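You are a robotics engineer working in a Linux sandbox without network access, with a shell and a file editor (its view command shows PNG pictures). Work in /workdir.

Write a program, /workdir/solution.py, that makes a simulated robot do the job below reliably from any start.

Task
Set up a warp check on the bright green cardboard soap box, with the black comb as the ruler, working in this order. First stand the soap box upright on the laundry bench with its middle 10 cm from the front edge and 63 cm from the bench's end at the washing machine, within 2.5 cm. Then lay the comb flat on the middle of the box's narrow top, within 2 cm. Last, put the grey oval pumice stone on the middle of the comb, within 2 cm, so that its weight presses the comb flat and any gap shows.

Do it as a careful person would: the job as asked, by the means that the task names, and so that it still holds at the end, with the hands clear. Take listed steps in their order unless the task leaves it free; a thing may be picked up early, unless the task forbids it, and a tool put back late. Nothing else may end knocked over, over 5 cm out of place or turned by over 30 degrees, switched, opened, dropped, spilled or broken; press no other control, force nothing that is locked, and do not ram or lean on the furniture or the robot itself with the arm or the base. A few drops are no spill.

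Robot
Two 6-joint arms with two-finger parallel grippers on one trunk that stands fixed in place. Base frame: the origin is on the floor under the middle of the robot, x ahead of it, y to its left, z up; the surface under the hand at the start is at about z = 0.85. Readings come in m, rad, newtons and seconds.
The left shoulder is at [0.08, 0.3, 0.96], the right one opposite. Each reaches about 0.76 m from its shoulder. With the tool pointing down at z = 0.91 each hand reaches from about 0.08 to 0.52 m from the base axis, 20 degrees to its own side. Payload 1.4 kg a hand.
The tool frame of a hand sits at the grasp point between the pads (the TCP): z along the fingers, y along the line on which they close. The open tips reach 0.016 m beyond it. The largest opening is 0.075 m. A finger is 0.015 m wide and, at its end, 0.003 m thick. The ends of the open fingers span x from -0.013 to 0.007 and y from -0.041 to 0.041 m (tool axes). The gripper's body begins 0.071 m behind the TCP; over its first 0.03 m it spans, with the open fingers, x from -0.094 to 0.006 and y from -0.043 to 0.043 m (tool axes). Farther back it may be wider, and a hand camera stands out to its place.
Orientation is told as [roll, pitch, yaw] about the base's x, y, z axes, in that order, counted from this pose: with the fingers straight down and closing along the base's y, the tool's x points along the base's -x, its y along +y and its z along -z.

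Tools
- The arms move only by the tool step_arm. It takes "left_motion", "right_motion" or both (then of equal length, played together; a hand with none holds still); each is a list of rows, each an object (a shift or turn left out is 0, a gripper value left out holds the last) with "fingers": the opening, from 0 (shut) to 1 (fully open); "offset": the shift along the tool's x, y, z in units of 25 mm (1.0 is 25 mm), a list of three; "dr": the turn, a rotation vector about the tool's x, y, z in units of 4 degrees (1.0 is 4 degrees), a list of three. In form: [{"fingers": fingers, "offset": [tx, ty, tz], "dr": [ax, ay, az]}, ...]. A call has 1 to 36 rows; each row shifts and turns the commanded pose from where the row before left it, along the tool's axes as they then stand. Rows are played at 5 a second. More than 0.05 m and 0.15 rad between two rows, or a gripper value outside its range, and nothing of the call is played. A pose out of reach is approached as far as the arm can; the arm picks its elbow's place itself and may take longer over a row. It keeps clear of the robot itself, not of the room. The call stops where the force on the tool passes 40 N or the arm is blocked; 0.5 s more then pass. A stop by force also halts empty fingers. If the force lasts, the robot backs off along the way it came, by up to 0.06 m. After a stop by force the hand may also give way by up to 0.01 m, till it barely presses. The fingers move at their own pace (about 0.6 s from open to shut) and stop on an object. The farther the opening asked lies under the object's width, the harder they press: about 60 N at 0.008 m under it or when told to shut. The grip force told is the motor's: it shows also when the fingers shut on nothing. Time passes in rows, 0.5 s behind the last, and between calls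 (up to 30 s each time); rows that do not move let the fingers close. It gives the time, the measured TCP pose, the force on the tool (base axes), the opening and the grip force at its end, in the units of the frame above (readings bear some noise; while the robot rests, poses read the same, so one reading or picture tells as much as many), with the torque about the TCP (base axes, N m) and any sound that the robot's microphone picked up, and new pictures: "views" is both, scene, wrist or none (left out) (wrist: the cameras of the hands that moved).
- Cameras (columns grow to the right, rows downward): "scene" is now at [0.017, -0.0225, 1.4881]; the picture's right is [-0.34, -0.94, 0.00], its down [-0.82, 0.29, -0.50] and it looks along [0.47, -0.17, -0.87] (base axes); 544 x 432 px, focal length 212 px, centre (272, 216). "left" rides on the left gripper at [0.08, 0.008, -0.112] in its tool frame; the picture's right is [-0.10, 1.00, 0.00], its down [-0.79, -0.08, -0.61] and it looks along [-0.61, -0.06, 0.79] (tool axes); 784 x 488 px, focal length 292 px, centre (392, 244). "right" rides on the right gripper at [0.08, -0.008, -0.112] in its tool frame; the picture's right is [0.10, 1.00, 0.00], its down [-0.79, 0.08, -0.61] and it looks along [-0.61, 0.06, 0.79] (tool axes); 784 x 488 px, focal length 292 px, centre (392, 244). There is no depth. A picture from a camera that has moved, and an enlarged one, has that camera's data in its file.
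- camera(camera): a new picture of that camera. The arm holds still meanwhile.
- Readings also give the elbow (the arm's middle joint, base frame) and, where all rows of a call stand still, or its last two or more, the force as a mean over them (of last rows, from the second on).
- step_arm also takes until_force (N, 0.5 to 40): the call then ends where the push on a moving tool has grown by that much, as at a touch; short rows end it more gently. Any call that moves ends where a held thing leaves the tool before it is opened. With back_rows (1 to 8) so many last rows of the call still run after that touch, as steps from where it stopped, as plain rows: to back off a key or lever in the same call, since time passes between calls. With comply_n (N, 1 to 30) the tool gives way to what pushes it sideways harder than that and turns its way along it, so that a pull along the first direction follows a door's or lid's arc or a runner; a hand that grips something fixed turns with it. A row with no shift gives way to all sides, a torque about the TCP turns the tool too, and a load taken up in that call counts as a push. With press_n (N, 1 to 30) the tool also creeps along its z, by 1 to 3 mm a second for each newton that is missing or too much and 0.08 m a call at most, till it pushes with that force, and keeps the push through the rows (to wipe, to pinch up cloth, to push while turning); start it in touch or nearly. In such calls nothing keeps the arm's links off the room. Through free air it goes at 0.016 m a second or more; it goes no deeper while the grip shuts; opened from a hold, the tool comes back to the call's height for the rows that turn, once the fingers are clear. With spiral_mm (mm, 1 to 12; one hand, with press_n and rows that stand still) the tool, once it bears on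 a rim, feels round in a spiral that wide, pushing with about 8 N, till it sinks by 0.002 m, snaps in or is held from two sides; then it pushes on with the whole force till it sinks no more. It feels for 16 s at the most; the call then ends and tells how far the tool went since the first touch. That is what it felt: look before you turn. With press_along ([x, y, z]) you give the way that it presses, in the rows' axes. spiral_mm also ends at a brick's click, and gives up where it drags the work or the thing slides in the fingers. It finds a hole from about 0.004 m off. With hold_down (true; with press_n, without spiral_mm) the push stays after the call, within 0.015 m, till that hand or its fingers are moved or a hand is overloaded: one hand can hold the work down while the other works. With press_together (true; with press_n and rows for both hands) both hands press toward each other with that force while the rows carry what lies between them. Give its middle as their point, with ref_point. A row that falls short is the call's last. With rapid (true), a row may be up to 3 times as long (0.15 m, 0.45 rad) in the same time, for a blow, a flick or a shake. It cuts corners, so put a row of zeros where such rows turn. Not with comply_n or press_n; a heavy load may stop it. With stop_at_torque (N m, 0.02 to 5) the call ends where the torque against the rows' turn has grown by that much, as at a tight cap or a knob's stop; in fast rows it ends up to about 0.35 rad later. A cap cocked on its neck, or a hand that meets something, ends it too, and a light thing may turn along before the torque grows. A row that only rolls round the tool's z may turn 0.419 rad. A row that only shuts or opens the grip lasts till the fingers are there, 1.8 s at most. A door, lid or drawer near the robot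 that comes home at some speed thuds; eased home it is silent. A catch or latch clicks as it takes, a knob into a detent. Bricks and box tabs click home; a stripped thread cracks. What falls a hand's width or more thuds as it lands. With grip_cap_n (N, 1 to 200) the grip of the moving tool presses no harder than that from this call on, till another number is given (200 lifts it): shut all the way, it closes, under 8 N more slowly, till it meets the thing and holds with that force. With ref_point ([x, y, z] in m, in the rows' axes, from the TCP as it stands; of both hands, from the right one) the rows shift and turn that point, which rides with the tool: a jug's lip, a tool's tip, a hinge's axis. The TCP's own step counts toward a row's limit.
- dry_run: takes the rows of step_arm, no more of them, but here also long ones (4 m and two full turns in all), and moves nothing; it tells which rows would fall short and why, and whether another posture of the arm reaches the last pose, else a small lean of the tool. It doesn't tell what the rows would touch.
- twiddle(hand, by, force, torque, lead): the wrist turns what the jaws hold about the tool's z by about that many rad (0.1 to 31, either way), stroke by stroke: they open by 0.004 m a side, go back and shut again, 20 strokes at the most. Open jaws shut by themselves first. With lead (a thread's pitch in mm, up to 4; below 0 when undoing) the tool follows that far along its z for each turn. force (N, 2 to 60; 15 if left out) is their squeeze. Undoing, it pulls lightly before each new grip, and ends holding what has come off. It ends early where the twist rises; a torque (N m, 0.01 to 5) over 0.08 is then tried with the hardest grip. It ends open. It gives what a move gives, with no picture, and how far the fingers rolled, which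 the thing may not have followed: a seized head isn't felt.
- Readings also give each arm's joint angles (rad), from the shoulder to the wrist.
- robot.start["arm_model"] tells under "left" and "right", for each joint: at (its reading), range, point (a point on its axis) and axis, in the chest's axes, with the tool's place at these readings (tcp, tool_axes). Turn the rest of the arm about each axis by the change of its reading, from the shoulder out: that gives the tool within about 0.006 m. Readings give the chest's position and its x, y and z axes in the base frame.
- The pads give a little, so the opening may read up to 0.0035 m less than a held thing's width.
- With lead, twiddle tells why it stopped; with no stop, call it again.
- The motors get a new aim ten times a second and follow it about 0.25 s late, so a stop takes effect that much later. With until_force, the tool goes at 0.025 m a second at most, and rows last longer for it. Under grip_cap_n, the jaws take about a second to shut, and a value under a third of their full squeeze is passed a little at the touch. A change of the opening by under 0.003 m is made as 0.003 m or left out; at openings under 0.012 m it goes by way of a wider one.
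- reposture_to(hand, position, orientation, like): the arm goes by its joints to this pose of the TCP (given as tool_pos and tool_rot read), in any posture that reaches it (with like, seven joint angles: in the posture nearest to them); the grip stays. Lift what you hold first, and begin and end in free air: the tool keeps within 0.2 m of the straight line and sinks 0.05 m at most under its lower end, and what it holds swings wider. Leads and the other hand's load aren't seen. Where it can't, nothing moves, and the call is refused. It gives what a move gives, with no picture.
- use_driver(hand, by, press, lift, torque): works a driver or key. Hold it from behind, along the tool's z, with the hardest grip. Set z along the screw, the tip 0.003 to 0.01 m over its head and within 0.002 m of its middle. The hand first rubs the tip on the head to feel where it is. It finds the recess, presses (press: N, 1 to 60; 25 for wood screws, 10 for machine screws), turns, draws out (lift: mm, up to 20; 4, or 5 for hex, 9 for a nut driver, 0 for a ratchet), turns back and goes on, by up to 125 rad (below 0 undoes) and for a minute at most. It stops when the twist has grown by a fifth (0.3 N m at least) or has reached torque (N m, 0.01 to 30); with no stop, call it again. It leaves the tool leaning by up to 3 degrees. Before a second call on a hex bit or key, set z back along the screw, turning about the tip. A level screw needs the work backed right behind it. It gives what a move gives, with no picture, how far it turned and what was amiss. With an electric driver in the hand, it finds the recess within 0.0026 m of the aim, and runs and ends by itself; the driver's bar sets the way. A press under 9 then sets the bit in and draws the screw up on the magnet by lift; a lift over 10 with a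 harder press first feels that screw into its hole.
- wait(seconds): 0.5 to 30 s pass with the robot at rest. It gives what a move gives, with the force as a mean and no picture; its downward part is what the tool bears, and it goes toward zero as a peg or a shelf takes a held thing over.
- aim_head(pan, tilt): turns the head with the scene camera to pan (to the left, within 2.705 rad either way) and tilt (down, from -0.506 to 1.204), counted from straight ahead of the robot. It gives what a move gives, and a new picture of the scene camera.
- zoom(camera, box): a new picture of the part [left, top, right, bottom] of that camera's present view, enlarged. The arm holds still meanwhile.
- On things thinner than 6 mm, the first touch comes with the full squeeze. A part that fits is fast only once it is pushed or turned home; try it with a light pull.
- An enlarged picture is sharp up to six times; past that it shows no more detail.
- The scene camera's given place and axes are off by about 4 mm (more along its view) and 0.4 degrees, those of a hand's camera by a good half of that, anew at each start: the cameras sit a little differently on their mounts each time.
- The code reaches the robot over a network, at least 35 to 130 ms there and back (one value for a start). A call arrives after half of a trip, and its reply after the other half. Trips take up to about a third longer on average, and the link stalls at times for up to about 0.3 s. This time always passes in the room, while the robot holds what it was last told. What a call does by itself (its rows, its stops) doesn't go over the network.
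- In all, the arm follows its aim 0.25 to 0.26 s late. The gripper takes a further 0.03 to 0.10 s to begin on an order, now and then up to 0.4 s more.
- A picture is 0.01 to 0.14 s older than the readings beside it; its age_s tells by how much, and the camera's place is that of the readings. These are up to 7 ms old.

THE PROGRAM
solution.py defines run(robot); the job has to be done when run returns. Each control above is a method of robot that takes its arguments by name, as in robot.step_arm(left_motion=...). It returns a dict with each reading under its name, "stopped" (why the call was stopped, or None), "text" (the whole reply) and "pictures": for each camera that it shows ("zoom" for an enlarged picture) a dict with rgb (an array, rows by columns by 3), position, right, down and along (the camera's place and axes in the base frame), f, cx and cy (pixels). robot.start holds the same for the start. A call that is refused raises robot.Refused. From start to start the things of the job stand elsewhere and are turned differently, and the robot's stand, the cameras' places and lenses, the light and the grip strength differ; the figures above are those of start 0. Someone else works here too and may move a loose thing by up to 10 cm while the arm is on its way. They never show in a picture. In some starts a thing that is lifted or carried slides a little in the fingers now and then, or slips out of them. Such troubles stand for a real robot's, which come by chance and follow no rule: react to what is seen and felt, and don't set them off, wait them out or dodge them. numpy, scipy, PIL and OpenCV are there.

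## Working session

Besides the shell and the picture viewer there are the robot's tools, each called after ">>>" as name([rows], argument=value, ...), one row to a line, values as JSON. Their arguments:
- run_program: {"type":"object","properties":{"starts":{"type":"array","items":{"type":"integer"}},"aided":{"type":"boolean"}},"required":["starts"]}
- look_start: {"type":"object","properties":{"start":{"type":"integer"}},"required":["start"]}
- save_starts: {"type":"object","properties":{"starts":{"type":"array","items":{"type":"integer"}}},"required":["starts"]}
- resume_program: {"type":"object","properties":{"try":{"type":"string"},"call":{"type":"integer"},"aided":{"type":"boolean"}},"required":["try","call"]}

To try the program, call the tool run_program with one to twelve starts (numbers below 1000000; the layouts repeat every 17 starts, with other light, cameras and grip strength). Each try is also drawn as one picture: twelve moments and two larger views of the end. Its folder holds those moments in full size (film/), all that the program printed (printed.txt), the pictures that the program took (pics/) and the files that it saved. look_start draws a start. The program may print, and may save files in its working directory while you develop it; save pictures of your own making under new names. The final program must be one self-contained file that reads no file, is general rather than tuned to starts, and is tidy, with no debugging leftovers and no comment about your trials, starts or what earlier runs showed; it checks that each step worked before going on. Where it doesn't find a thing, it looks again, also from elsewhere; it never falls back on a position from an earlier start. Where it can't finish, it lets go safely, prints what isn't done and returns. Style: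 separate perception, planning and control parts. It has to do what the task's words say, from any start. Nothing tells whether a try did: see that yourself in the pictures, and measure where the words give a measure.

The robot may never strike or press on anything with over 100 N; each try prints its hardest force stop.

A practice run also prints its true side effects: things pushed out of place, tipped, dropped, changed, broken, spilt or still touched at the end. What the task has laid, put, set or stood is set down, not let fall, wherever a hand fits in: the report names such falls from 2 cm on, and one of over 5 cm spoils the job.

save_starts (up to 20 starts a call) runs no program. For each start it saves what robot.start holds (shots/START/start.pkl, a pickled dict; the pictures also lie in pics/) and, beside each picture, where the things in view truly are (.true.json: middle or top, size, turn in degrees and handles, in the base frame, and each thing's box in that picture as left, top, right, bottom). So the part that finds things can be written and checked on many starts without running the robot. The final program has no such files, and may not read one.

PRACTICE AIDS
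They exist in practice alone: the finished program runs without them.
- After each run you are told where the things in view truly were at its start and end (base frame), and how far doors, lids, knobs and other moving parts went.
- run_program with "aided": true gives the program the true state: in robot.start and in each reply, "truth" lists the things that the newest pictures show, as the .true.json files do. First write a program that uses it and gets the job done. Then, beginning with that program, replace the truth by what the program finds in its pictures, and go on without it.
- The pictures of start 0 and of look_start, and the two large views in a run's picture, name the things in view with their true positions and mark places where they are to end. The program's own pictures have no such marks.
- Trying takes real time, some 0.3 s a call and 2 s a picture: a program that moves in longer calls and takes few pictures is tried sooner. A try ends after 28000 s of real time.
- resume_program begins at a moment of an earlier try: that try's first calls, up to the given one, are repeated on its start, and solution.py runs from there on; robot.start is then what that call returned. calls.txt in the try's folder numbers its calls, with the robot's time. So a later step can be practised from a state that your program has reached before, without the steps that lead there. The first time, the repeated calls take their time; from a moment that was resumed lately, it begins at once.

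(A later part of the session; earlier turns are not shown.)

```bash
cd /workdir && cat src/a_head.py src/b_views.py
```

```text
"""Warp check: stand the soap box at its mark, lay the comb on it, weigh it with the pumice.

The head camera maps the veins of the bench top. Matching a hand camera's picture to that
map gives the hand's true pose, which the motor readings miss by some degrees.
"""
import contextlib
import itertools
import math
from collections import Counter, namedtuple
from dataclasses import dataclass, replace

import cv2
import numpy as np
from scipy import linalg, ndimage
from scipy.optimize import least_squares
from scipy.spatial.transform import Rotation

# ======================================================================================
# The job and its geometry (metres, radians, newtons)
# ======================================================================================

BENCH_Z = 0.85
FROM_FRONT = 0.10
FROM_END = 0.63

HANDS = ("right", "left")
MAX_OPENING = 0.075
TOOL_DOWN = np.diag([-1.0, 1.0, -1.0])
UP = np.array([0.0, 0.0, 1.0])


def turn(rotation_vector):
    return Rotation.from_rotvec(rotation_vector).as_matrix()


def turn_of(matrix):
    return Rotation.from_matrix(matrix).as_rotvec()


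def wrap_half(angle):
    """The same line's direction within a quarter turn of zero."""
    return (angle + np.pi / 2) % np.pi - np.pi / 2


@dataclass(frozen=True)
class Pose:
    R: np.ndarray
    p: np.ndarray

    @staticmethod
    def level(x, y, z, yaw):
        return Pose(turn([0, 0, yaw]), np.array([x, y, z], float))

    def __matmul__(self, other):
        return Pose(self.R @ other.R, self.R @ other.p + self.p)

    def inverse(self):
        return Pose(self.R.T, -self.R.T @ self.p)

    def apply(self, points):
        return np.asarray(points) @ self.R.T + self.p

    def shifted(self, shift):
        return Pose(self.R, self.p + shift)

    def nudged(self, step):
        """Shifted by step[:3] and turned in place by step[3:], both in the outer axes."""
        return Pose(turn(step[3:]) @ self.R, self.p + step[:3])

    def step_to(self, other):
        return np.r_[other.p - self.p, turn_of(other.R @ self.R.T)]

    @property
    def yaw(self):
        return np.arctan2(self.R[1, 0], self.R[0, 0])


IDENTITY = Pose(np.eye(3), np.zeros(3))


def block(xs, ys, zs):
    return np.array(list(itertools.product(xs, ys, zs)), float)


@dataclass(frozen=True, eq=False)
class Thing:
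    """A convex thing; its x runs along its length and the fingers close along its y."""
    name: str
    size: np.ndarray
    shape: np.ndarray      # corner points, as fractions of the size
    opening: float         # of the fingers as they come down round it
    tip_height: float      # of the fingertips over its underside
    grip_force: float
    tolerance: float

    @property
    def points(self):
        return self.shape * self.size

    def rims(self, pose):
        """The bodies whose outlines show: the whole thing, and the dome of a domed one."""
        points = pose.apply(self.points)
        return [points, points[self.shape[:, 2] > 0]] if self.shape is DOMED_OVAL else [points]

    def bottom(self, pose):
        return pose.apply(self.points)[:, 2].min()

    def top(self, pose):
        return pose.apply(self.points)[:, 2].max()


CUBOID = block(*[(-0.5, 0.5)] * 3)
DOMED_OVAL = np.array([(r * np.cos(a), r * np.sin(a), z)
                       for r, z in ((0.43, -0.5), (0.49, -0.27), (0.496, 0.12), (0.34, 0.5))
                       for a in np.linspace(0, 2 * np.pi, 20, endpoint=False)])

BOX = Thing("soap box", np.array([0.085, 0.034, 0.058]), CUBOID,
            opening=0.064, tip_height=0.020, grip_force=12, tolerance=0.025)
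COMB = Thing("comb", np.array([0.166, 0.034, 0.004]), CUBOID,
             opening=0.050, tip_height=0.0005, grip_force=20, tolerance=0.02)
STONE = Thing("pumice stone", np.array([0.086, 0.052, 0.028]), DOMED_OVAL,
              opening=0.075, tip_height=0.003, grip_force=20, tolerance=0.02)
STACK = (BOX, COMB, STONE)

TIP = np.array([0.005, 0.0, 0.016])
FINGER_LEAN = np.radians(22)


def tip_marks(opening):
    """The two fingertips, in the tool's axes, as the hand's camera sees them."""
    return np.array([[0.007, side * (opening / 2 + 0.0018), 0.015] for side in (-1, 1)])


def hand_parts(opening):
    """Corner points of the fingers, the rail and the motor in the tool's axes."""
    profile = ((0.007, 0.016, 0.004), (0.001, 0.015, 0.004), (0.009, -0.039, 0.021),
               (-0.040, -0.031, 0.018), (0.010, -0.071, 0.027), (-0.060, -0.071, 0.027))
    fingers = [np.array([(x, side * (opening / 2 + y), z) for x, z, thickness in profile
                         for y in (0, thickness)]) for side in (-1, 1)]
    return fingers + [block((-0.094, 0.010), (-0.055, 0.055), (-0.101, -0.060)),
                      block((-0.080, -0.010), (-0.035, 0.035), (-0.20, -0.10))]


HAND_CAMERA = block((0.068, 0.104), (-0.024, 0.024), (-0.138, -0.102))


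# ======================================================================================
# Perception: cameras and the bench top
# ======================================================================================

CELL = 0.001


@dataclass(frozen=True)
class View:
    """A picture and the pinhole camera (axes: right, down, along) that took it."""
    rgb: np.ndarray
    pose: Pose
    focal: float
    centre: np.ndarray

    @staticmethod
    def of(picture):
        axes = np.column_stack([picture[key] for key in ("right", "down", "along")])
        pose = Pose(turn(turn_of(axes)), np.array(picture["position"], float))
        centre = np.array([picture["cx"], picture["cy"]]) - 0.5
        return View(np.asarray(picture["rgb"]), pose, picture["f"], centre)

    def at(self, pose):
        return replace(self, pose=pose)

    @property
    def size(self):
        return np.array(self.rgb.shape[1::-1])

    def project(self, points):
        local = self.pose.inverse().apply(points)
        return self.centre + self.focal * local[..., :2] / np.maximum(local[..., 2:], 0.005)

    def scale(self, point):
        """Pixels to the metre at that point."""
        return self.focal / max(self.pose.inverse().apply(point)[2], 0.05)

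    def rays(self, pixels):
        flat = (np.asarray(pixels, float) - self.centre) / self.focal
        return np.concatenate([flat, np.ones_like(flat[..., :1])], -1) @ self.pose.R.T

    def ground(self, pixels, z=BENCH_Z):
        """Where the rays through these pixels meet the level plane at z."""
        rays = self.rays(pixels)
        return self.pose.p + rays * (z - self.pose.p[2]) / np.minimum(rays[..., 2:], -1e-3)


class Grid:
    """A raster on the bench top; rows run along x and columns along y."""

    def __init__(self, x0, x1, y0, y1):
        self.origin = np.round(np.array([x0, y0]) / CELL) * CELL
        self.shape = (round((x1 - x0) / CELL), round((y1 - y0) / CELL))

    def points(self, cells=None):
        if cells is None:
            cells = np.stack(np.indices(self.shape), -1)
        xy = self.origin + np.asarray(cells) * CELL
        return np.concatenate([xy, np.full_like(xy[..., :1], BENCH_Z)], -1)

    def cells(self, points):
        return (np.asarray(points)[..., :2] - self.origin) / CELL

    def corners(self):
        return self.points(list(itertools.product((0, self.shape[0]), (0, self.shape[1]))))

    def rectify(self, view):
        """The picture as seen from straight above, and the cells that it covers."""
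        pixels = np.clip(view.project(self.points()), -9, 9999).astype(np.float32)
        smooth = blur(view.rgb, 0.7)
        covered = ((pixels > 1) & (pixels < view.size - 2)).all(-1)
        return cv2.remap(smooth, pixels, None, cv2.INTER_LINEAR), covered


def blur(image, sigma):
    return cv2.GaussianBlur(image.astype(np.float32), (0, 0), sigma)


def grow(mask, radius):
    """The mask grown by so many pixels, or shrunk where the radius is negative."""
    disc = cv2.getStructuringElement(cv2.MORPH_ELLIPSE, (2 * abs(radius) + 1,) * 2)
    return (cv2.dilate if radius > 0 else cv2.erode)(mask.astype(np.uint8), disc) > 0


def tones(rgb):
    """Log brightness, warmth (red over blue) and greenness of each pixel."""
    r, g, b = np.moveaxis(np.log(np.asarray(rgb, np.float32) + 0.5), -1, 0)
    return np.stack([(r + g + b) / 3, r - b, g - (r + b) / 2], -1)


def bench_tone(samples):
    """The commonest tone among pixels that mostly show the bench top."""
    samples = samples[::max(1, len(samples) // 20000)]
    samples = samples[samples[:, 0] > np.percentile(samples[:, 0], 85) - 0.6]
    tone = np.median(samples, 0)
    for _ in range(2):
        distance = np.linalg.norm(samples[:, 1:] - tone[1:], axis=1)
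        tone = np.median(samples[distance <= np.percentile(distance, 60)], 0)
    return tone


def bench_like(relative):
    """Which tones, counted from the bench's own, may be its top in light or shade."""
    bright, warm, green = np.moveaxis(relative, -1, 0)
    return (bright > -0.7) & (np.abs(warm) < 0.2) & (np.abs(green) < 0.07)


def veins(rgb, covered):
    """The fine pattern of the bench top in a rectified picture; zero off the bare top."""
    if covered.sum() < 1000:
        return np.zeros(covered.shape, np.float32)
    tone = tones(blur(rgb, 1.0))
    bare = grow(covered & bench_like(tone - bench_tone(tone[covered])), -3)
    bright = tone[..., 0]
    pattern = bright - blur(bright * bare, 4.0) / np.maximum(blur(bare, 4.0), 1e-3)
    return (np.tanh(pattern / 0.06) * bare).astype(np.float32)


def peak_of(scores):
    """The sub-pixel peak of a correlation surface, its height and its sharpness matrix."""
    i, j = np.unravel_index(scores.argmax(), scores.shape)
    if not (0 < i < scores.shape[0] - 1 and 0 < j < scores.shape[1] - 1):
        return None
    s = scores[i - 1:i + 2, j - 1:j + 2].astype(float)
    mixed = (s[0, 2] + s[2, 0] - s[0, 0] - s[2, 2]) / 4
    sharp = np.array([[2 * s[1, 1] - s[0, 1] - s[2, 1], mixed],
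                      [mixed, 2 * s[1, 1] - s[1, 0] - s[1, 2]]])
    if np.linalg.det(sharp) < 1e-5:
        return None
    offset = np.linalg.solve(sharp, [(s[2, 1] - s[0, 1]) / 2, (s[1, 2] - s[1, 0]) / 2])
    return np.array([i, j]) + np.clip(offset, -1.5, 1.5), s[1, 1], sharp


def match_patches(moving, fixed, half, search, stride, least_score):
    """Cells of one vein pattern, their places in the other, and a 2 x 2 weight for each."""
    padded = np.pad(fixed, search)
    found = []
    for i, j in itertools.product(*(range(half, n - half, stride) for n in moving.shape)):
        patch = moving[i - half:i + half + 1, j - half:j + half + 1]
        window = padded[i - half:i + half + 2 * search + 1, j - half:j + half + 2 * search + 1]
        if np.count_nonzero(patch) < 0.7 * patch.size or not window.any():
            continue
        peak = peak_of(cv2.matchTemplate(window, patch, cv2.TM_CCOEFF_NORMED))
        if peak and least_score < peak[1] < 1:
            place, score, sharp = peak
            weight = np.linalg.cholesky(sharp / (0.15 * (1.15 - score))).T
            found.append(((i, j), place - search + (i, j), weight))
    return [np.array(column, float) for column in zip(*found)] or [np.zeros((0, 2))] * 3


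def weighted_gaps(weights, points, targets):
    """Gaps on the bench top, in about cells, with each patch's vague direction played down."""
    return np.einsum("nij,nj->ni", weights, (points - targets)[:, :2] / CELL)


def mount_offset(views, grid):
    """The head camera's offset on its mount, from views of one area at several head poses."""
    spread = np.r_[0.004, 0.004, 0.007, [np.radians(0.4)] * 3]
    offset = np.zeros(6)

    def corrected(step):
        return [view.at(view.pose @ IDENTITY.nudged(step)) for view in views]

    for search in (24, 5):
        now = corrected(offset)
        patterns = [veins(*grid.rectify(view)) for view in now]
        pairs = []
        for k in range(1, len(views)):
            cells, places, weights = match_patches(patterns[k], patterns[0], 20, search, 20, 0.55)
            if len(cells) >= 12:
                pairs.append((k, now[k].project(grid.points(cells)),
                              now[0].project(grid.points(places)), weights))

        def misfit(step):
            trial = corrected(step)
            gaps = [weighted_gaps(weights, trial[k].ground(own), trial[0].ground(first)).ravel()
                    for k, own, first, weights in pairs]
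            return np.concatenate(gaps + [0.5 * step / spread])

        offset = least_squares(misfit, offset, loss="soft_l1", f_scale=0.5, x_scale=spread).x
    return IDENTITY.nudged(offset)


class BenchMap:
    """The bench top from above, put together from head pictures."""

    def __init__(self, bench):
        self.bench = bench
        self.grid = Grid(0.15, 0.9, -0.8, 0.7)
        self.pattern = np.zeros(self.grid.shape, np.float32)
        self.count = np.zeros(self.grid.shape, np.float32)

    def veins(self, grid, view):
        """The pattern on the top itself, where the camera doesn't look at it too flatly."""
        rgb, covered = grid.rectify(view)
        points = grid.points()
        steep = np.linalg.norm(points - view.pose.p, axis=-1) < 3.2 * (view.pose.p[2] - BENCH_Z)
        return veins(rgb, covered & steep & (self.bench.depth(points) > 0.003))

    def add(self, view):
        pattern = self.veins(self.grid, view)
        seen = pattern != 0
        self.count += seen
        self.pattern[seen] += (pattern - self.pattern)[seen] / self.count[seen]

    def crop(self, grid):
        i, j = np.round(self.grid.cells(grid.origin))
        shift = np.float32([[1, 0, -j], [0, 1, -i]])
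        return cv2.warpAffine(self.pattern, shift, grid.shape[::-1], flags=cv2.INTER_NEAREST)

    def locate(self, view, doubt):
        """The true pose of a hand camera that is within about doubt of view.pose, or None."""
        guess = view.pose
        x, y, _ = guess.p + 0.12 * guess.R[:, 2]
        grid = Grid(x - 0.22, x + 0.22, y - 0.26, y + 0.26)
        fixed = self.crop(grid)
        for half, search, slack in ((22, 36, 4.0), (18, 9, 1.5), (16, 4, 1.0)):
            if search > 4 and search * CELL > 9 * doubt:
                continue
            cells, places, weights = match_patches(self.veins(grid, view), fixed,
                                                   half, search, 14, 0.4)
            if len(cells) < 12:
                return None
            pose, agreeing = fit_camera(view.at(guess), doubt, view.project(grid.points(cells)),
                                        grid.points(places), weights, slack)
            view = view.at(pose)
        trace("locate", len(cells), agreeing)  # DEBUG
        return view.pose if agreeing >= max(18, 0.6 * len(cells)) else None


def fit_camera(view, doubt, pixels, targets, weights, slack):
    """The camera pose that puts pixels on their bench points, and how many of them agree."""
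    spread = doubt * np.array([1, 1, 1, 5, 5, 5])
    _, keep = cv2.findHomography(view.ground(pixels)[:, :2] / CELL, targets[:, :2] / CELL,
                                 cv2.RANSAC, 2 * slack, maxIters=5000)
    keep = keep.ravel() > 0

    def gaps(step):
        return weighted_gaps(weights, view.at(view.pose.nudged(step)).ground(pixels), targets)

    def misfit(step):
        return np.r_[gaps(step)[keep].ravel() / slack, 0.4 * step / spread]

    step = np.zeros(6)
    for loss in ("soft_l1", "cauchy"):
        step = least_squares(misfit, step, loss=loss, f_scale=0.5, x_scale=spread).x
    return view.pose.nudged(step), int((np.linalg.norm(gaps(step), axis=1) < slack).sum())
```

```bash
cd /workdir && cat src/c_things.py
```

```text
@dataclass(frozen=True)
class Bench:
    """The top's front corner at the washing machine; x points inward, y along the front."""
    corner: Pose

    @property
    def mark(self):
        return self.corner.apply([FROM_FRONT, FROM_END, 0])

    def depth(self, points):
        """How far points lie behind the front edge."""
        return self.corner.inverse().apply(points)[..., 0]

    def in_work_area(self, point):
        depth, along, _ = self.corner.inverse().apply(point)
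        return -0.02 < depth < 0.38 and along > 0 and abs(point[1]) < 0.65


def sample(image, pixels):
    return cv2.remap(image, pixels.astype(np.float32), None, cv2.INTER_LINEAR,
                     borderMode=cv2.BORDER_REPLICATE)


def tones_along(view, frame, xs, ys):
    """The picture's tones on a raster in the level plane of a frame."""
    points = frame.apply(block(xs, ys, [0]).reshape(len(xs), len(ys), 3))
    return tones(sample(blur(view.rgb, 0.7), view.project(points)))


def find_front_edge(view, y_middle):
    """A frame on the innermost long straight line of the bench's front (x inward), or None."""
    xs, ys = np.arange(0.20, 0.55, CELL), np.arange(-0.2, 0.2, 0.003)
    best = None
    for yaw in np.radians(np.arange(-12, 12.1, 0.2)):
        frame = Pose.level(0, y_middle, BENCH_Z, yaw)
        tone = tones_along(view, frame, xs, ys)
        steps = np.array_split(tone[4:] - tone[:-4], 9, axis=1)
        lines = np.linalg.norm(np.median([part.mean(1) for part in steps], axis=0), axis=1)
        if best is None or (lines ** 2).sum() > (best[0] ** 2).sum():
            best = lines, frame
    lines, frame = best
    trace("front", lines.max(), np.median(lines))  # DEBUG
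    if lines.max() < 0.07:
        return None
    last = np.flatnonzero(lines > max(0.06, 0.25 * lines.max()))[-1]
    first = max(last - 6, 0)
    return frame @ IDENTITY.shifted([xs[2 + first + lines[first:last + 1].argmax()], 0, 0])


def find_bench_end(view, front):
    """Follows the front edge to the right, to where the warm top meets the white machine."""
    xs, ys = np.arange(0.06, 0.30, 0.003), np.arange(-0.25, -1.0, -CELL)
    bright, warm, _ = np.median(tones_along(view, front, xs, ys), axis=0).T
    for k in range(25, len(ys) - 70):
        top, beyond = np.median(warm[k - 25:k - 5]), np.median(warm[k + 35:k + 70])
        drops = bright[k - 6:k + 7] - bright[k - 2:k + 11]
        if 0.1 < top - beyond < 0.5 and drops.argmax() == 4 and drops[4] > 0.15:
            return Bench(front @ IDENTITY.shifted([0, ys[k], 0]))
    return None


# ======================================================================================
# Perception: the things and the fingers
# ======================================================================================


def outline(view, points):
    """A convex body's outline: its pixels, the outward normal of each side, its body points."""
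    pixels = view.project(points)
    order = cv2.convexHull(pixels.astype(np.float32), returnPoints=False).ravel()
    sides = pixels[np.roll(order, -1)] - pixels[order]
    normals = sides[:, ::-1] * (1, -1) / np.linalg.norm(sides, axis=1)[:, None]
    return pixels[order], normals, points[order]


def stations(view, points, count):
    """Points of a convex body spread evenly along its outline, with the outline's normals."""
    pixels, normals, corners = outline(view, points)
    lengths = np.r_[0, np.linalg.norm(np.roll(pixels, -1, 0) - pixels, axis=1).cumsum()]
    marks = (np.arange(count) + 0.5) * lengths[-1] / count
    sides = np.searchsorted(lengths, marks) - 1
    ends = np.stack([sides, (sides + 1) % len(corners)])
    weights = np.abs(lengths[[sides + 1, sides]] - marks)
    weights *= np.array([view.scale(corner) for corner in corners])[ends]
    return (corners[ends] * (weights / weights.sum(0))[..., None]).sum(0), normals[sides]


def outside_by(view, points, pixels):
    """How many pixels each of these lies outside a body's outline."""
    corners, normals, _ = outline(view, points)
    return (pixels @ normals.T - (corners * normals).sum(1)).max(1)


def silhouette(view, *bodies):
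    mask = np.zeros(view.rgb.shape[:2], np.uint8)
    for points in bodies:
        corners = np.clip(outline(view, points)[0], -8000, 8000)
        cv2.fillConvexPoly(mask, np.round(corners * 4).astype(np.int32), 1, shift=2)
    return mask > 0


def ramp(values, zero, one):
    return np.clip((values - zero) / (one - zero), 0, 1).astype(np.float32)


def bench_colour(view):
    """The colour of the bench top in a picture that shows the work area."""
    pixels = np.stack(np.meshgrid(*(np.arange(0, n, 4) for n in view.size)), -1)
    x, y, _ = np.moveaxis(view.ground(pixels), -1, 0)
    on_bench = (x > 0.33) & (x < 0.75) & (np.abs(y) < 0.55)
    tone = tones(blur(view.rgb, 1.5)[::4, ::4])
    bright, warm, green = bench_tone(tone[on_bench] if on_bench.sum() > 200
                                     else tone.reshape(-1, 3))
    return np.exp(bright + np.array([1, 0, -1]) * warm / 2 + np.array([-1, 2, -1]) * green / 3)


def greenness(balanced):
    r, g, b = np.moveaxis(balanced, -1, 0)
    return (g - np.maximum(r, b)) / (g + 0.1)


def likeness(thing, view, near):
    """For each pixel, from 0 to 1, how much it looks like the thing at about that place."""
    per_mm = view.scale(near) * 0.001
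    balanced = (view.rgb + 0.5) / bench_colour(view)

    def filled(image, millimetres):
        width = 2 * round(millimetres * per_mm / 2) + 1
        disc = cv2.getStructuringElement(cv2.MORPH_ELLIPSE, (max(width, 3),) * 2)
        return cv2.morphologyEx(image, cv2.MORPH_CLOSE, disc)

    smooth = blur(balanced, 0.8)
    r, g, b = np.moveaxis(smooth, -1, 0)
    if thing is BOX:
        green = ramp(greenness(smooth), 0.03, 0.23)
        lettering = ramp(np.log((g + b) / (2 * r)), 0.04, 0.12)
        return np.maximum(filled(green, 3), filled(green, 16) * lettering)
    not_green = ramp(greenness(smooth), 0.33, 0.03)
    if thing is COMB:
        return filled(ramp(np.maximum(g, r), 0.6, 0.28) * not_green, 4)
    # The stone is only a little cooler in colour than the bench around it.
    red, _, blue = np.moveaxis(blur(balanced, max(1.2, per_mm)), -1, 0)
    warm = np.log(red / blue)
    plain = (g > 0.6) & (np.abs(warm) < 0.1) & (not_green > 0.8)
    small = [cv2.resize(np.float32(image), None, fx=1 / 8, fy=1 / 8, interpolation=cv2.INTER_AREA)
             for image in (warm * plain, plain)]
    total, count = (blur(image, 5 * per_mm) for image in small)
    warm -= cv2.resize(total / (count + 0.01), tuple(view.size))
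    return (ramp(warm, 0, -0.065) * ramp(warm, -0.35, -0.22) * not_green
            * ramp(g, 0.17, 0.26) * ramp(g, 1.15, 1.0))


def greyness(view):
    """For each pixel, from 0 to 1, whether the stone could look so in any light or shade."""
    balanced = blur((view.rgb + 0.5) / bench_colour(view), 1.5)
    r, g, b = np.moveaxis(balanced, -1, 0)
    return (ramp(g, 0.1, 0.2) * ramp(g, 0.98, 0.86) * ramp(greenness(balanced), 0.1, 0.04)
            * ramp(np.abs(np.log(r / b) + 0.04), 0.22, 0.14))


class Edges:
    """How much each place of a picture looks like the rim of a thing that lies about at pose.

    covers are the corner points of the bodies that may hide it.
    """

    def __init__(self, thing, view, pose, covers):
        self.view = view
        points = pose.apply(thing.points)
        self.per_mm = max(1.0, view.scale(pose.p) * 0.001)
        self.hidden = grow(silhouette(view, *covers), 3)
        self.blind = np.float32(grow(self.hidden, round(2 * self.per_mm)))
        self.blind[[0, -1]] = self.blind[:, [0, -1]] = 1
        self.image = likeness(thing, view, max(points, key=view.scale) if thing is COMB else pose.p)
        sigma = 0.8 * self.per_mm
        self.slope = np.dstack(np.gradient(blur(self.image, sigma))[::-1]) * sigma * 5
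        self.contrast = np.zeros_like(self.slope)
        self.foreign = np.zeros_like(self.image)
        if thing is STONE:
            self.foreign = 1 - greyness(view)
            # Its colour fades in the shade, but its rim stays a sharp step in brightness.
            self.slope *= 0.5
            self.contrast = np.dstack(np.gradient(tones(blur(view.rgb, 1.3))[..., 0])[::-1]) / 0.04

    def filled(self, points):
        """The mean likeness within the part of a body's outline that is in sight."""
        inside = silhouette(self.view, points) & ~self.hidden
        return self.image[inside].sum() / max(inside.sum(), 1)

    def strength(self, pixels, normals):
        """About 1 or more on a clear rim with these normals, and whether it is in sight."""
        slope, contrast = ((sample(image, pixels) * normals).sum(-1)
                           for image in (self.slope, self.contrast))
        return np.maximum(-slope, 0) + np.abs(contrast), sample(self.blind, pixels) == 0

    def scores(self, points, shifts):
        """How well the outline of a body lies on rims, for each of these shifts of the body."""
        places, normals = stations(self.view, points, 72)
        pixels = self.view.project(places + shifts[:, None])
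        on, in_sight = self.strength(pixels, normals)
        within = pixels - 3 * self.per_mm * normals
        inside, _ = self.strength(within, normals)
        gains = (np.tanh(on) - 0.4 * np.tanh(inside) - sample(self.foreign, within)) * in_sight
        return gains.sum(1) / (in_sight.sum(1) + 8)

    def nearest(self, points, millimetres):
        """Where the outline is in sight: the rim's pixel, whether it is clear, and the normal."""
        places, normals = stations(self.view, points, 120)
        places = self.view.project(places)
        offsets = np.linspace(-1, 1, 25)
        steps = (offsets * millimetres * self.per_mm)[:, None] * normals[:, None]
        along = normals[:, None, ::-1] * (1, -1) * self.per_mm
        profiles = np.mean([self.strength(places[:, None] + steps + side * along,
                                          normals[:, None])[0] for side in (-1, 0, 1)], axis=0)
        peaks = profiles == ndimage.maximum_filter1d(profiles, 3)
        peaks[:, [0, -1]] = False
        foreign = sample(self.foreign, places[:, None] + steps - 2 * self.per_mm * normals[:, None])
        ranks = np.tanh(profiles) * peaks * (1 - 0.5 * offsets ** 2) * (1 - foreign)
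        rows, best = np.arange(len(places)), ranks.argmax(1)
        in_sight = sample(self.blind, places[None])[0] == 0
        edges = places + steps[rows, best]
        return edges[in_sight], ranks[rows, best][in_sight] > 0.3, normals[in_sight]


# How far a guess may be off: three shifts and three turns.
ROUGH = np.array([0.025, 0.025, 0, 0, 0, 0.45])
RESTING = np.array([0.015, 0.015, 0, 0, 0, 0.2])
JUST_TAKEN = np.array([0.002, 0.001, 0.002, 0.02, 0.02, 0.05])
SINKING = np.array([0.002, 0, 0.021, 0, 0.03, 0])
SWINGING = np.array([0.018, 0, 0.021, 0, 0.45, 0])

# What a fit has to show: the share of its outline that lies on rims, that share on its
# weakest sides, and the mean likeness inside it.
PROOF = {BOX: np.array([0.55, 0.3, 0.4]), COMB: np.array([0.6, 0.45, 0.6]),
         STONE: np.array([0.75, 0.6, 0.35])}

Fit = namedtuple("Fit", "pose share filled")


def scan(thing, edges, guess, free):
    """The best amounts, on a raster, of the two shifts and the turn that are free."""
    sweeps = np.linalg.norm(free[:3], axis=0) + np.linalg.norm(free[3:], axis=0) * thing.size[0] / 3
    first, second, turns = (np.linspace(-1, 1, 2 * round(sweep / 0.0016) + 1) for sweep in sweeps)
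    amounts = block(first, second, [0])
    scores = []
    for amount in turns:
        rims = thing.rims(guess.nudged(free[:, 2] * amount))
        scores.append(np.mean([edges.scores(rim, amounts @ free[:3].T) for rim in rims], axis=0)
                      - 0.06 * np.sqrt((amounts ** 2).sum(1) + amount ** 2))
    row, column = np.unravel_index(np.argmax(scores), np.shape(scores))
    return amounts[column] + (0, 0, turns[row])


def fit_outline(thing, view, guess, spread, covers, axes=np.eye(3)):
    """The thing's Fit near a guess, from its outline; None if the picture doesn't show it.

    spread tells how far the guess may be shifted along the axes and turned about them.
    """
    edges = Edges(thing, view, guess, covers)
    free = np.kron(np.eye(2), axes) @ np.diag(spread)[:, spread > 0]
    amounts = scan(thing, edges, guess, free) if free.shape[1] == 3 else np.zeros(free.shape[1])

    def rims(values):
        return thing.rims(guess.nudged(free @ values))

    def misfit(values, found):
        gaps = np.concatenate([outside_by(view, rim, pixels[clear]) / edges.per_mm
                               for rim, (pixels, clear, _) in zip(rims(values), found)])
        return np.r_[3 * values, 0.7 * np.sign(gaps) * np.sqrt(np.log1p((gaps / 0.7) ** 2))]

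    for millimetres in (3.5, 2.5, 2.5):
        found = [edges.nearest(rim, millimetres) for rim in rims(amounts)]
        amounts = least_squares(misfit, amounts, args=(found,), ftol=1e-4).x
    pose = guess.nudged(free @ amounts)
    (pixels, clear, normals), body = found[0], rims(amounts)[0]
    agrees = clear & (np.abs(outside_by(view, body, pixels)) < 1.8 * edges.per_mm)
    share = agrees.sum() / max(len(agrees), 48)
    # The same share, on the sides of the outline where it is least.
    least = linalg.eigvalsh(*(n.T @ n + np.eye(2) for n in (normals[agrees], normals)))[0]
    filled = edges.filled(body)
    # In the fingers, shade and the light from other things change the colours.
    needed = PROOF[thing] * (1, 1, spread is RESTING or spread is ROUGH)
    good = ((share, least, filled) >= needed).all()
    trace("fit", thing, view, guess, pose, pixels[clear], edges.hidden, edges.image, agrees.sum(), len(pixels), filled, least, spread, axes, covers, good)  # DEBUG
    return Fit(pose, share, filled) if good else None


def best_fit(fits):
    return max(filter(None, fits), key=lambda fit: fit.share * (1 + fit.filled), default=None)


def fit_held(thing, view, guess, covers):
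    """The Fit of a thing in the fingers. It is taken to have swung only on strong evidence."""
    sunk = fit_outline(thing, view, guess, SINKING, covers, guess.R)
    if sunk and sunk.share > 0.88:
        return sunk
    swung = fit_outline(thing, view, guess, SWINGING, covers, guess.R)
    return swung if swung and swung.share > max(0.9, sunk.share + 0.1 if sunk else 0) else sunk


def search(thing, view, bench, covers):
    """Rough poses of whatever has the thing's colour and shape, best first.

    It may lie on the bench, or at the height that it has in the stack.
    """
    hidden = silhouette(view, *covers)
    centre = view.ground(view.centre)
    thin = round(0.22 * thing.size[1] * view.scale(centre))
    mask = (blur(likeness(thing, view, centre), thin / 2) > 0.4) & ~hidden
    labels, count = ndimage.label(grow(mask, -thin))
    balanced = view.rgb / bench_colour(view)
    raised = sum(other.size[2] for other in STACK[:STACK.index(thing)])
    found = []
    for label, surface in itertools.product(range(1, count + 1), {BENCH_Z, BENCH_Z + raised}):
        blob = grow(labels == label, thin)
        spots = view.ground(np.argwhere(blob)[:, ::-1], surface + thing.size[2] / 2)
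        place = np.r_[cv2.minAreaRect(np.float32(spots[:, :2]))[0], spots[0, 2]]
        colour = np.median(balanced[blob], axis=0)
        if (blob.sum() < 80 or not bench.in_work_area(place)
                or thing is BOX and greenness(colour) < 0.25
                or thing is STONE and colour.mean() < 0.42):
            continue
        poses = [Pose.level(*place, yaw) for yaw in np.radians(range(-90, 90, 6))]
        models = [silhouette(view, pose.apply(thing.points)) & ~hidden for pose in poses]
        overlaps = np.array([(model & blob).sum() / (model | blob).sum() for model in models])
        peaks = overlaps == ndimage.maximum_filter1d(overlaps, 5, mode="wrap")
        found += [(overlaps[k], poses[k]) for k in np.flatnonzero(peaks & (overlaps > 0.35))]
    trace("search", thing.name, [round(float(f[0]), 2) for f in found])  # DEBUG
    return [pose for _, pose in sorted(found, key=lambda trial: -trial[0])]


def find_clutter(view, bench, known):
    """Blocks (pose, size) round all else that lies on the front part of the bench."""
    grid = Grid(0.2, 0.85, -0.6, 0.55)
    rgb, covered = grid.rectify(view)
    depth = bench.depth(grid.points())
    explained = sample(np.float32(grow(silhouette(view, *known), 5)), view.project(grid.points()))
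    other = ~bench_like(tones(blur(rgb, 1.5)) - tones(bench_colour(view)))
    other &= covered & (depth > 0.01) & (depth < 0.42) & (explained == 0)
    contours, _ = cv2.findContours(np.uint8(other), cv2.RETR_EXTERNAL, cv2.CHAIN_APPROX_SIMPLE)
    blocks = []
    for contour in contours:
        if cv2.contourArea(contour) > 150:
            middle, sides, angle = cv2.minAreaRect(contour[:, 0, ::-1].copy())
            size = np.r_[sides, min(35, *sides)] * CELL
            x, y, z = grid.points(middle)
            blocks.append((Pose.level(x, y, z + size[2] / 2, np.radians(angle)), size))
    return blocks


def still_there(thing, view, pose, covers):
    filled = Edges(thing, view, pose, covers).filled(pose.apply(thing.points))
    trace("support", thing.name, filled)  # DEBUG
    return filled > 0.65


def looks_bare(view, footprint, covers):
    """Whether the part of a patch of the bench top that is in sight is free of the things."""
    patch = silhouette(view, footprint) & ~grow(silhouette(view, *covers), 8)
    taken = np.max([likeness(thing, view, footprint.mean(0)) for thing in STACK], axis=0) > 0.8
    trace("bare", int(patch.sum()), int((patch & grow(taken, -2)).sum()))  # DEBUG
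    return (patch & grow(taken, -2)).sum() < max(0.1 * patch.sum(), 60)


def find_tip(view, guess):
    """The pixel of a fingertip near a guess, or None if it doesn't stand out cleanly."""
    half, fine = 24, 4
    u, v = np.round(guess).astype(int) - half
    grey = view.rgb[v:v + 2 * half + 12, u:u + 2 * half].mean(-1)
    grey = cv2.resize(blur(grey, 0.6), None, fx=fine, fy=fine, interpolation=cv2.INTER_CUBIC)
    finger, behind = np.percentile(grey, (8, 70))
    labels, _ = ndimage.label(grey < (finger + behind) / 2)
    if behind < 1.8 * finger or not labels[-1].any():
        return None
    blob = labels == np.bincount(labels[-1])[1:].argmax() + 1
    widths = blob.sum(1) / fine
    top = np.argmax(widths >= 2.5)
    if not 2 * fine < top < len(widths) - 13 * fine:
        return None
    if not (7.5 < widths[top + 4 * fine] < 11.2 and 15 < widths[top + 12 * fine] < 20):
        return None
    column = np.flatnonzero(blob[top + 2 * fine]).mean()
    return np.array([u, v]) + (np.array([column, top]) + 0.5) / fine - 0.5


def camera_shift(view, opening):
    """How far a hand's camera sits from its stated place (view in tool axes), or None."""
    marks = tip_marks(opening)
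    tips = [find_tip(view, pixel) for pixel in view.project(marks)]
    if any(tip is None for tip in tips):
        return None
    rays = view.rays(tips)
    depths = np.linalg.lstsq(np.c_[-rays[0], rays[1]], marks[1] - marks[0], rcond=None)[0]
    shifts = marks - view.pose.p - rays * depths[:, None]
    return shifts.mean(0) if np.linalg.norm(shifts[0] - shifts[1]) < 0.001 else None
```

```bash
cd /workdir && cat src/d_plan.py
```

```text
# ======================================================================================
# Planning
# ======================================================================================

TRAVEL_Z = 0.985
HEADROOM = 0.023
LEAST_MARGIN = 0.06
RELAY_COST = 1.0
TILTS = np.radians([8, 15, 22, 29, 36, 42, 47, 52])
# Where a thing may be taken: along it and above the usual place. The first is the best.
GRASP_OFFSETS = {BOX: ((0, 0), (-0.012, 0), (-0.022, 0), (-0.03, 0), (0, 0.016)),
                 COMB: ((-0.008, 0), (-0.03, 0), (0.03, 0), (-0.066, 0), (0.066, 0)),
                 STONE: ((0, 0),)}
HALF_TURN = Pose.level(0, 0, 0, np.pi)


class Reach:
    """Closed-form joint angles of one arm, to tell how well it reaches a pose."""

    def __init__(self, model, chest):
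        points = np.array(model["point"]) + chest
        tool = Pose(turn(turn_of(np.array(model["tool_axes"]).T)), np.array(model["tcp"]) + chest)
        roll_axis = np.array(model["axis"][6])
        centre = points[6] + roll_axis * ((points[5] - points[6]) @ roll_axis)
        self.base = np.r_[points[0, :2], points[1, 2]]
        self.shoulder_offset = np.linalg.norm(points[1] - self.base)
        self.upper, self.fore, self.wrist = np.linalg.norm(
            np.diff([points[1], points[3], points[4], centre], axis=0), axis=1)
        self.centre_in_tool = tool.inverse().apply(centre)
        joints = [1, 3, 4, 5, 6]
        zero = np.array(model["at"])[joints] - self.angles(tool)
        self.limits = np.array(model["range"])[joints] - zero[:, None]
        self.limits[1, 0] = 0.3

    def angles(self, tool):
        """Shoulder, elbow bend and the three wrist angles; the bend is 0 when out of reach."""
        centre = tool.apply(self.centre_in_tool) - self.base
        out = np.r_[centre[:2], 0] / np.hypot(*centre[:2])
        across = np.array([-out[1], out[0], 0])
        x, y, z = tool.R.T
        tilt = np.arctan2(z @ out, -z[2])
        r = centre @ out - self.shoulder_offset - self.wrist * np.sin(tilt)
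        h = centre[2] + self.wrist * np.cos(tilt)
        cosine = (r * r + h * h - self.upper ** 2 - self.fore ** 2) / (2 * self.upper * self.fore)
        bend = np.arccos(np.clip(cosine, -1, 1))
        rise = np.arctan2(h, r) + np.arctan2(self.fore * np.sin(bend),
                                             self.upper + self.fore * np.cos(bend))
        return np.array([-rise, bend, rise - bend - tilt, np.arcsin(np.clip(z @ across, -1, 1)),
                         np.arctan2(x @ across, y @ across)])

    def margin(self, tool):
        """The least angle that any joint has to spare."""
        angles = self.angles(tool)
        return min((angles - self.limits[:, 0]).min(), (self.limits[:, 1] - angles).min())

    def eased(self, tool):
        """A pose in free air, leant outward or drawn in as far as it takes to reach it well."""
        out = np.r_[(tool.p - self.base)[:2], 0]
        out /= np.linalg.norm(out)
        changes = sorted(itertools.product(np.arange(0, 0.6, 0.05), np.arange(0, 0.1, 0.01)),
                         key=lambda change: change[0] + 6 * change[1])
        poses = (tool.nudged(np.r_[-pull * out, lean * np.cross(out, UP)])
                 for lean, pull in changes)
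        return next((pose for pose in poses if self.margin(pose) >= LEAST_MARGIN), tool)


def between(start, end, fraction):
    return start.nudged(start.step_to(end) * fraction)


def round_axis(start, end, fraction, axis):
    """A pose on the way from start to end that swings round an upright axis."""
    frames = [Pose.level(*axis[:2], 0, np.arctan2(*(pose.p - axis)[1::-1])) for pose in (start, end)]
    local = [frame.inverse() @ pose for frame, pose in zip(frames, (start, end))]
    return between(*frames, fraction) @ between(*local, fraction)


def backed_off(tool, height):
    """The tool raised by that much and drawn back along the plane of its fingers."""
    back = np.cross(UP, tool.R[:, 1])
    return tool.shifted(height * (UP + 0.6 * back / np.linalg.norm(back)))


def at_travel_height(tool):
    return backed_off(tool, max(TRAVEL_Z - tool.p[2], 0))


def skin(corners):
    """Points spread over a convex body, on the lines between its corners."""
    first, second = np.triu_indices(len(corners), 1)
    mix = np.linspace(0, 1, 13)[:, None, None]
    points = (corners[first] * mix + corners[second] * (1 - mix)).reshape(-1, 3)
    return points[np.unique(np.round(points / 0.008), axis=0, return_index=True)[1]]


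HAND_SKIN = {thing: np.vstack([skin(part) for part in hand_parts(thing.opening)[:3] + [HAND_CAMERA]])
             for thing in STACK}
THING_SKIN = {thing: skin(CUBOID * thing.size) for thing in STACK}


def clearance(points, blocks):
    """The least distance from points to any of the blocks (pose, size); below 0 inside."""
    least = 1.0
    for pose, size in blocks:
        if np.linalg.norm(pose.p - points[0]) < 0.4:
            beyond = np.abs(pose.inverse().apply(points)) - size / 2
            distance = np.linalg.norm(np.maximum(beyond, 0), axis=1) + np.minimum(beyond.max(1), 0)
            least = min(least, distance.min())
    return least


def level_on(thing, point, yaw, surface):
    return Pose.level(point[0], point[1], surface + thing.size[2] / 2, yaw)


@dataclass
class World:
    bench: Bench
    poses: dict
    clutter: list

    def blocks(self, *left_out):
        return [(pose, thing.size) for thing, pose in self.poses.items() if thing not in left_out]

    def with_thing(self, thing, pose):
        return replace(self, poses={**self.poses, thing: pose})

    def under(self, thing, pose):
        """The things that carry this one at that pose."""
        return [other for other, place in self.poses.items()
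                if other is not thing and other.top(place) < thing.bottom(pose) + 0.001
                and clearance(pose.p[None] * (1, 1, 0) + place.p * UP, [(place, other.size)]) < 0.01]

    def load_on(self, thing):
        """The topmost thing that rests on this one, or None."""
        return next((other for other in STACK[::-1] if other in self.poses and thing in self.poses
                     and thing in self.under(other, self.poses[other])), None)

    def likely_poses(self, thing):
        """Where to look first: where the thing was last, and under a raised thing of the stack."""
        poses = [self.poses[thing]] if thing in self.poses else []
        for upper in STACK[STACK.index(thing) + 1:][:1]:
            pose = self.poses.get(upper)
            if pose is not None and upper.bottom(pose) > BENCH_Z + 0.03:
                poses.append(level_on(thing, pose.p, pose.yaw, upper.bottom(pose) - thing.size[2]))
        return poses

    def goal(self, thing):
        """Where the job wants the thing, given where the ones before it are."""
        if thing is BOX:
            return level_on(BOX, self.bench.mark, self.bench.corner.yaw, BENCH_Z)
        support = STACK[STACK.index(thing) - 1]
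        pose = self.poses[support]
        middle = pose.p
        if thing is STONE:
            # Halfway to the box's centre line, where the stone is safest from tipping.
            middle = middle - pose.R[:, 1] * ((middle - self.poses[BOX].p) @ pose.R[:, 1]) / 2
        return level_on(thing, middle, pose.yaw, support.top(pose))

    def miss(self, thing):
        """How far the thing's middle is from where the job wants it; infinite if not on it."""
        if not all(other in self.poses for other in STACK[:STACK.index(thing) + 1]):
            return np.inf
        pose, goal = self.poses[thing], self.goal(thing)
        if abs(pose.p[2] - goal.p[2]) > 0.002:
            return np.inf
        middle = goal.p if thing is not STONE else self.poses[COMB].p
        return np.linalg.norm((pose.p - middle)[:2])


@dataclass(frozen=True)
class Move:
    """One hand takes a thing from start to goal; style is the grasp's tilt and offset."""
    hand: str
    thing: Thing
    start: Pose
    goal: Pose
    style: tuple
    merit: float

    @property
    def grasp(self):
        return grasp_on(self.thing, *self.style)


def grasp_on(thing, tilt, offset):
    """The tool in the thing's axes: leant about the closing line, the pads beside its middle."""
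    depth = thing.size[2] / 2 - thing.tip_height
    pad = TIP - depth * np.array([np.sin(FINGER_LEAN), 0, np.cos(FINGER_LEAN)])
    axes = turn([0, -tilt, 0]) @ TOOL_DOWN
    return Pose(axes, np.array([offset[0], 0, offset[1]]) - axes @ pad)


class Planner:
    """Chooses hands, grasps and places. margins: for each hand, how well it reaches a pose."""

    def __init__(self, margins):
        self.margins = margins
        self.failures = Counter()

    def note_failure(self, move):
        """A grasp that keeps failing gives way to the next best."""
        self.failures[move.hand, move.thing, move.style] += 1

    def merit(self, world, hand, thing, pose, grasp):
        """How good it is to take or leave the thing at this pose; -inf if it can't be done."""
        tool = pose @ grasp
        margin = self.margins[hand]
        spare = min(margin(tool), margin(tool.shifted(0.03 * UP)))
        if spare < LEAST_MARGIN:
            return -np.inf
        camera_room = tool.apply(HAND_CAMERA)[:, 2].min() - BENCH_Z
        if camera_room < 0.01:
            return -np.inf
        points = tool.apply(HAND_SKIN[thing])
        supports = world.under(thing, pose)
        room = clearance(points, world.blocks(thing, *supports))
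        if room < 0.003:
            return -np.inf
        # From a flat hand the camera sees little of the bench, and a stone badly on the comb.
        flatness = max(np.arccos(-tool.R[2, 2]) - np.radians(30), 0)
        return (5 * min(spare - 0.35, 0) + 250 * min(room - 0.015, 0)
                + 60 * min(camera_room - 0.035, 0)
                - flatness * (15 if thing is STONE and supports else 1)
                + 60 * min(clearance(points, world.clutter) - 0.008, 0))

    def direct(self, world, thing, goals, hands=HANDS):
        """The best single move of the thing to one of the goals (pose, cost), or None."""
        best = None
        for hand, tilt, offset in itertools.product(hands, TILTS, GRASP_OFFSETS[thing]):
            grasp = grasp_on(thing, tilt, offset)
            merit = (-2 * abs(tilt - FINGER_LEAN) - 40 * math.dist(offset, GRASP_OFFSETS[thing][0])
                     - 0.2 * self.failures[hand, thing, (tilt, offset)] ** 2)
            ends = []
            for options in ([(world.poses[thing], 0)], goals):
                if merit > (best.merit if best else -np.inf):
                    turned = [(pose @ flip, cost) for pose, cost in options
                              for flip in (IDENTITY, HALF_TURN)]
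                    merits = [self.merit(world, hand, thing, pose, grasp) - cost
                              for pose, cost in turned]
                    merit += max(merits)
                    ends.append(turned[np.argmax(merits)][0])
            if merit > (best.merit if best else -np.inf):
                best = Move(hand, thing, *ends, (tilt, offset), merit)
        return best

    @staticmethod
    def goals(world, thing):
        """The thing's goal, and the same place with a turn, which costs a little."""
        turns = (0,) if thing is COMB else (0, -0.3, 0.3)
        goal = world.goal(thing)
        return [(goal @ Pose.level(0, 0, 0, yaw), 1.5 * abs(yaw)) for yaw in turns]

    @staticmethod
    def free_spots(world, thing):
        """Poses on the bare bench, off the box's mark, where a hand can get round the thing."""
        others = [*world.blocks(thing), *world.clutter,
                  (world.goal(BOX), np.array([COMB.size[0], 0.1, 0.09]))]
        spots = []
        for depth, along in itertools.product((0.03, 0.08, 0.13), np.arange(-0.3, 0.45, 0.04)):
            point = world.bench.corner.apply([depth + thing.size[0] / 2, FROM_END + along, 0])
            pose = level_on(thing, point, world.bench.corner.yaw, BENCH_Z)
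            if clearance(pose.apply(THING_SKIN[thing]), others) > 0.03:
                spots.append(pose)
        return spots

    def aside(self, world, thing):
        """A move of the thing to a free spot near it."""
        spots = [(pose, 5 * np.linalg.norm(pose.p - world.poses[thing].p))
                 for pose in self.free_spots(world, thing)]
        return self.direct(world, thing, sorted(spots, key=lambda spot: spot[1])[:20])

    def refuges(self, world, move, grasp):
        """Where a thing that is in the hand can be left, the nearest to its old place first."""
        spots = [spot @ flip for spot in self.free_spots(world, move.thing)
                 for flip in (IDENTITY, HALF_TURN)]
        spots = [(self.merit(world, move.hand, move.thing, spot, grasp)
                  - 10 * np.linalg.norm(spot.p - move.start.p), spot) for spot in spots]
        return [spot for merit, spot in sorted(spots, key=lambda s: -s[0]) if merit > -np.inf]

    def bring(self, world, thing):
        """The move to the thing's goal, or one to a spot from which that goes better."""
        goals = self.goals(world, thing)
        best = self.direct(world, thing, goals)
        if best and best.merit > -RELAY_COST:
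            return best
        merit = best.merit if best else -np.inf
        middle = np.array([0.8 * world.bench.mark[0], 0, BENCH_Z])
        spots = sorted(self.free_spots(world, thing), key=lambda s: np.linalg.norm(s.p - middle))
        for spot in spots[:12]:
            first = self.direct(world, thing, [(spot, 0)])
            second = first and self.direct(world.with_thing(thing, spot), thing, goals)
            if second and first.merit + second.merit - RELAY_COST > merit:
                best, merit = first, first.merit + second.merit - RELAY_COST
        return best

    def can_take(self, world, thing):
        return self.direct(world, thing, [(world.poses[thing], 0)]) is not None

    def in_the_way(self, world, thing, other):
        """Whether the other would be hit, or be hemmed in, by the thing at its goal."""
        goal = world.goal(thing)
        if clearance(goal.apply(THING_SKIN[thing]), [(world.poses[other], other.size)]) < 0.025:
            return True
        return (not self.can_take(world.with_thing(thing, goal), other)
                and self.can_take(replace(world, poses={other: world.poses[other]}), other))

    def make_room(self, world, thing):
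        """A move that takes away what lies on the thing or keeps the hand from it, or None."""
        points = world.poses[thing].apply(THING_SKIN[thing])
        gaps = {other: clearance(points, [(pose, other.size)])
                for other, pose in world.poses.items() if other is not thing}
        moves = (self.aside(world, world.load_on(other) or other)
                 for other in sorted(gaps, key=gaps.get) if gaps[other] < 0.07)
        return next(filter(None, moves), None)

    def next_move(self, world, thing):
        """What to do now to get this thing of the stack to its goal, or None."""
        if world.load_on(thing):
            return self.aside(world, world.load_on(thing))
        for other in STACK[:STACK.index(thing):-1]:
            if other in world.poses and self.in_the_way(world, thing, other):
                return self.aside(world, world.load_on(other) or other) or self.make_room(world, other)
        return self.bring(world, thing) or self.make_room(world, thing)


def carry_route(world, thing, start, goal, grasp):
    """Poses of the thing from over start to over goal, as low as what lies between allows."""
    count = max(2, int(np.linalg.norm(goal.p - start.p) / 0.015) + 2)
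    points = np.vstack([THING_SKIN[thing], grasp.apply(HAND_SKIN[thing])])
    obstacles = world.blocks(thing) + world.clutter
    lowest = BENCH_Z + thing.size[2] / 2 + HEADROOM
    route, heights = [], []
    for fraction in np.linspace(0, 1, count):
        pose = between(start, goal, fraction)
        swept = pose.apply(points) - (HEADROOM - 0.012) * UP
        z = max(lowest, pose.p[2] + HEADROOM) if fraction in (0, 1) else lowest
        while clearance(swept + (z - pose.p[2]) * UP, obstacles) < 0.012:
            z += 0.005
        route.append(pose)
        heights.append(z)
    heights = ndimage.maximum_filter1d(heights, 5)
    heights = np.minimum(np.maximum.accumulate(heights), np.maximum.accumulate(heights[::-1])[::-1])
    return [pose.shifted((z - pose.p[2]) * UP) for pose, z in zip(route, heights)]
```

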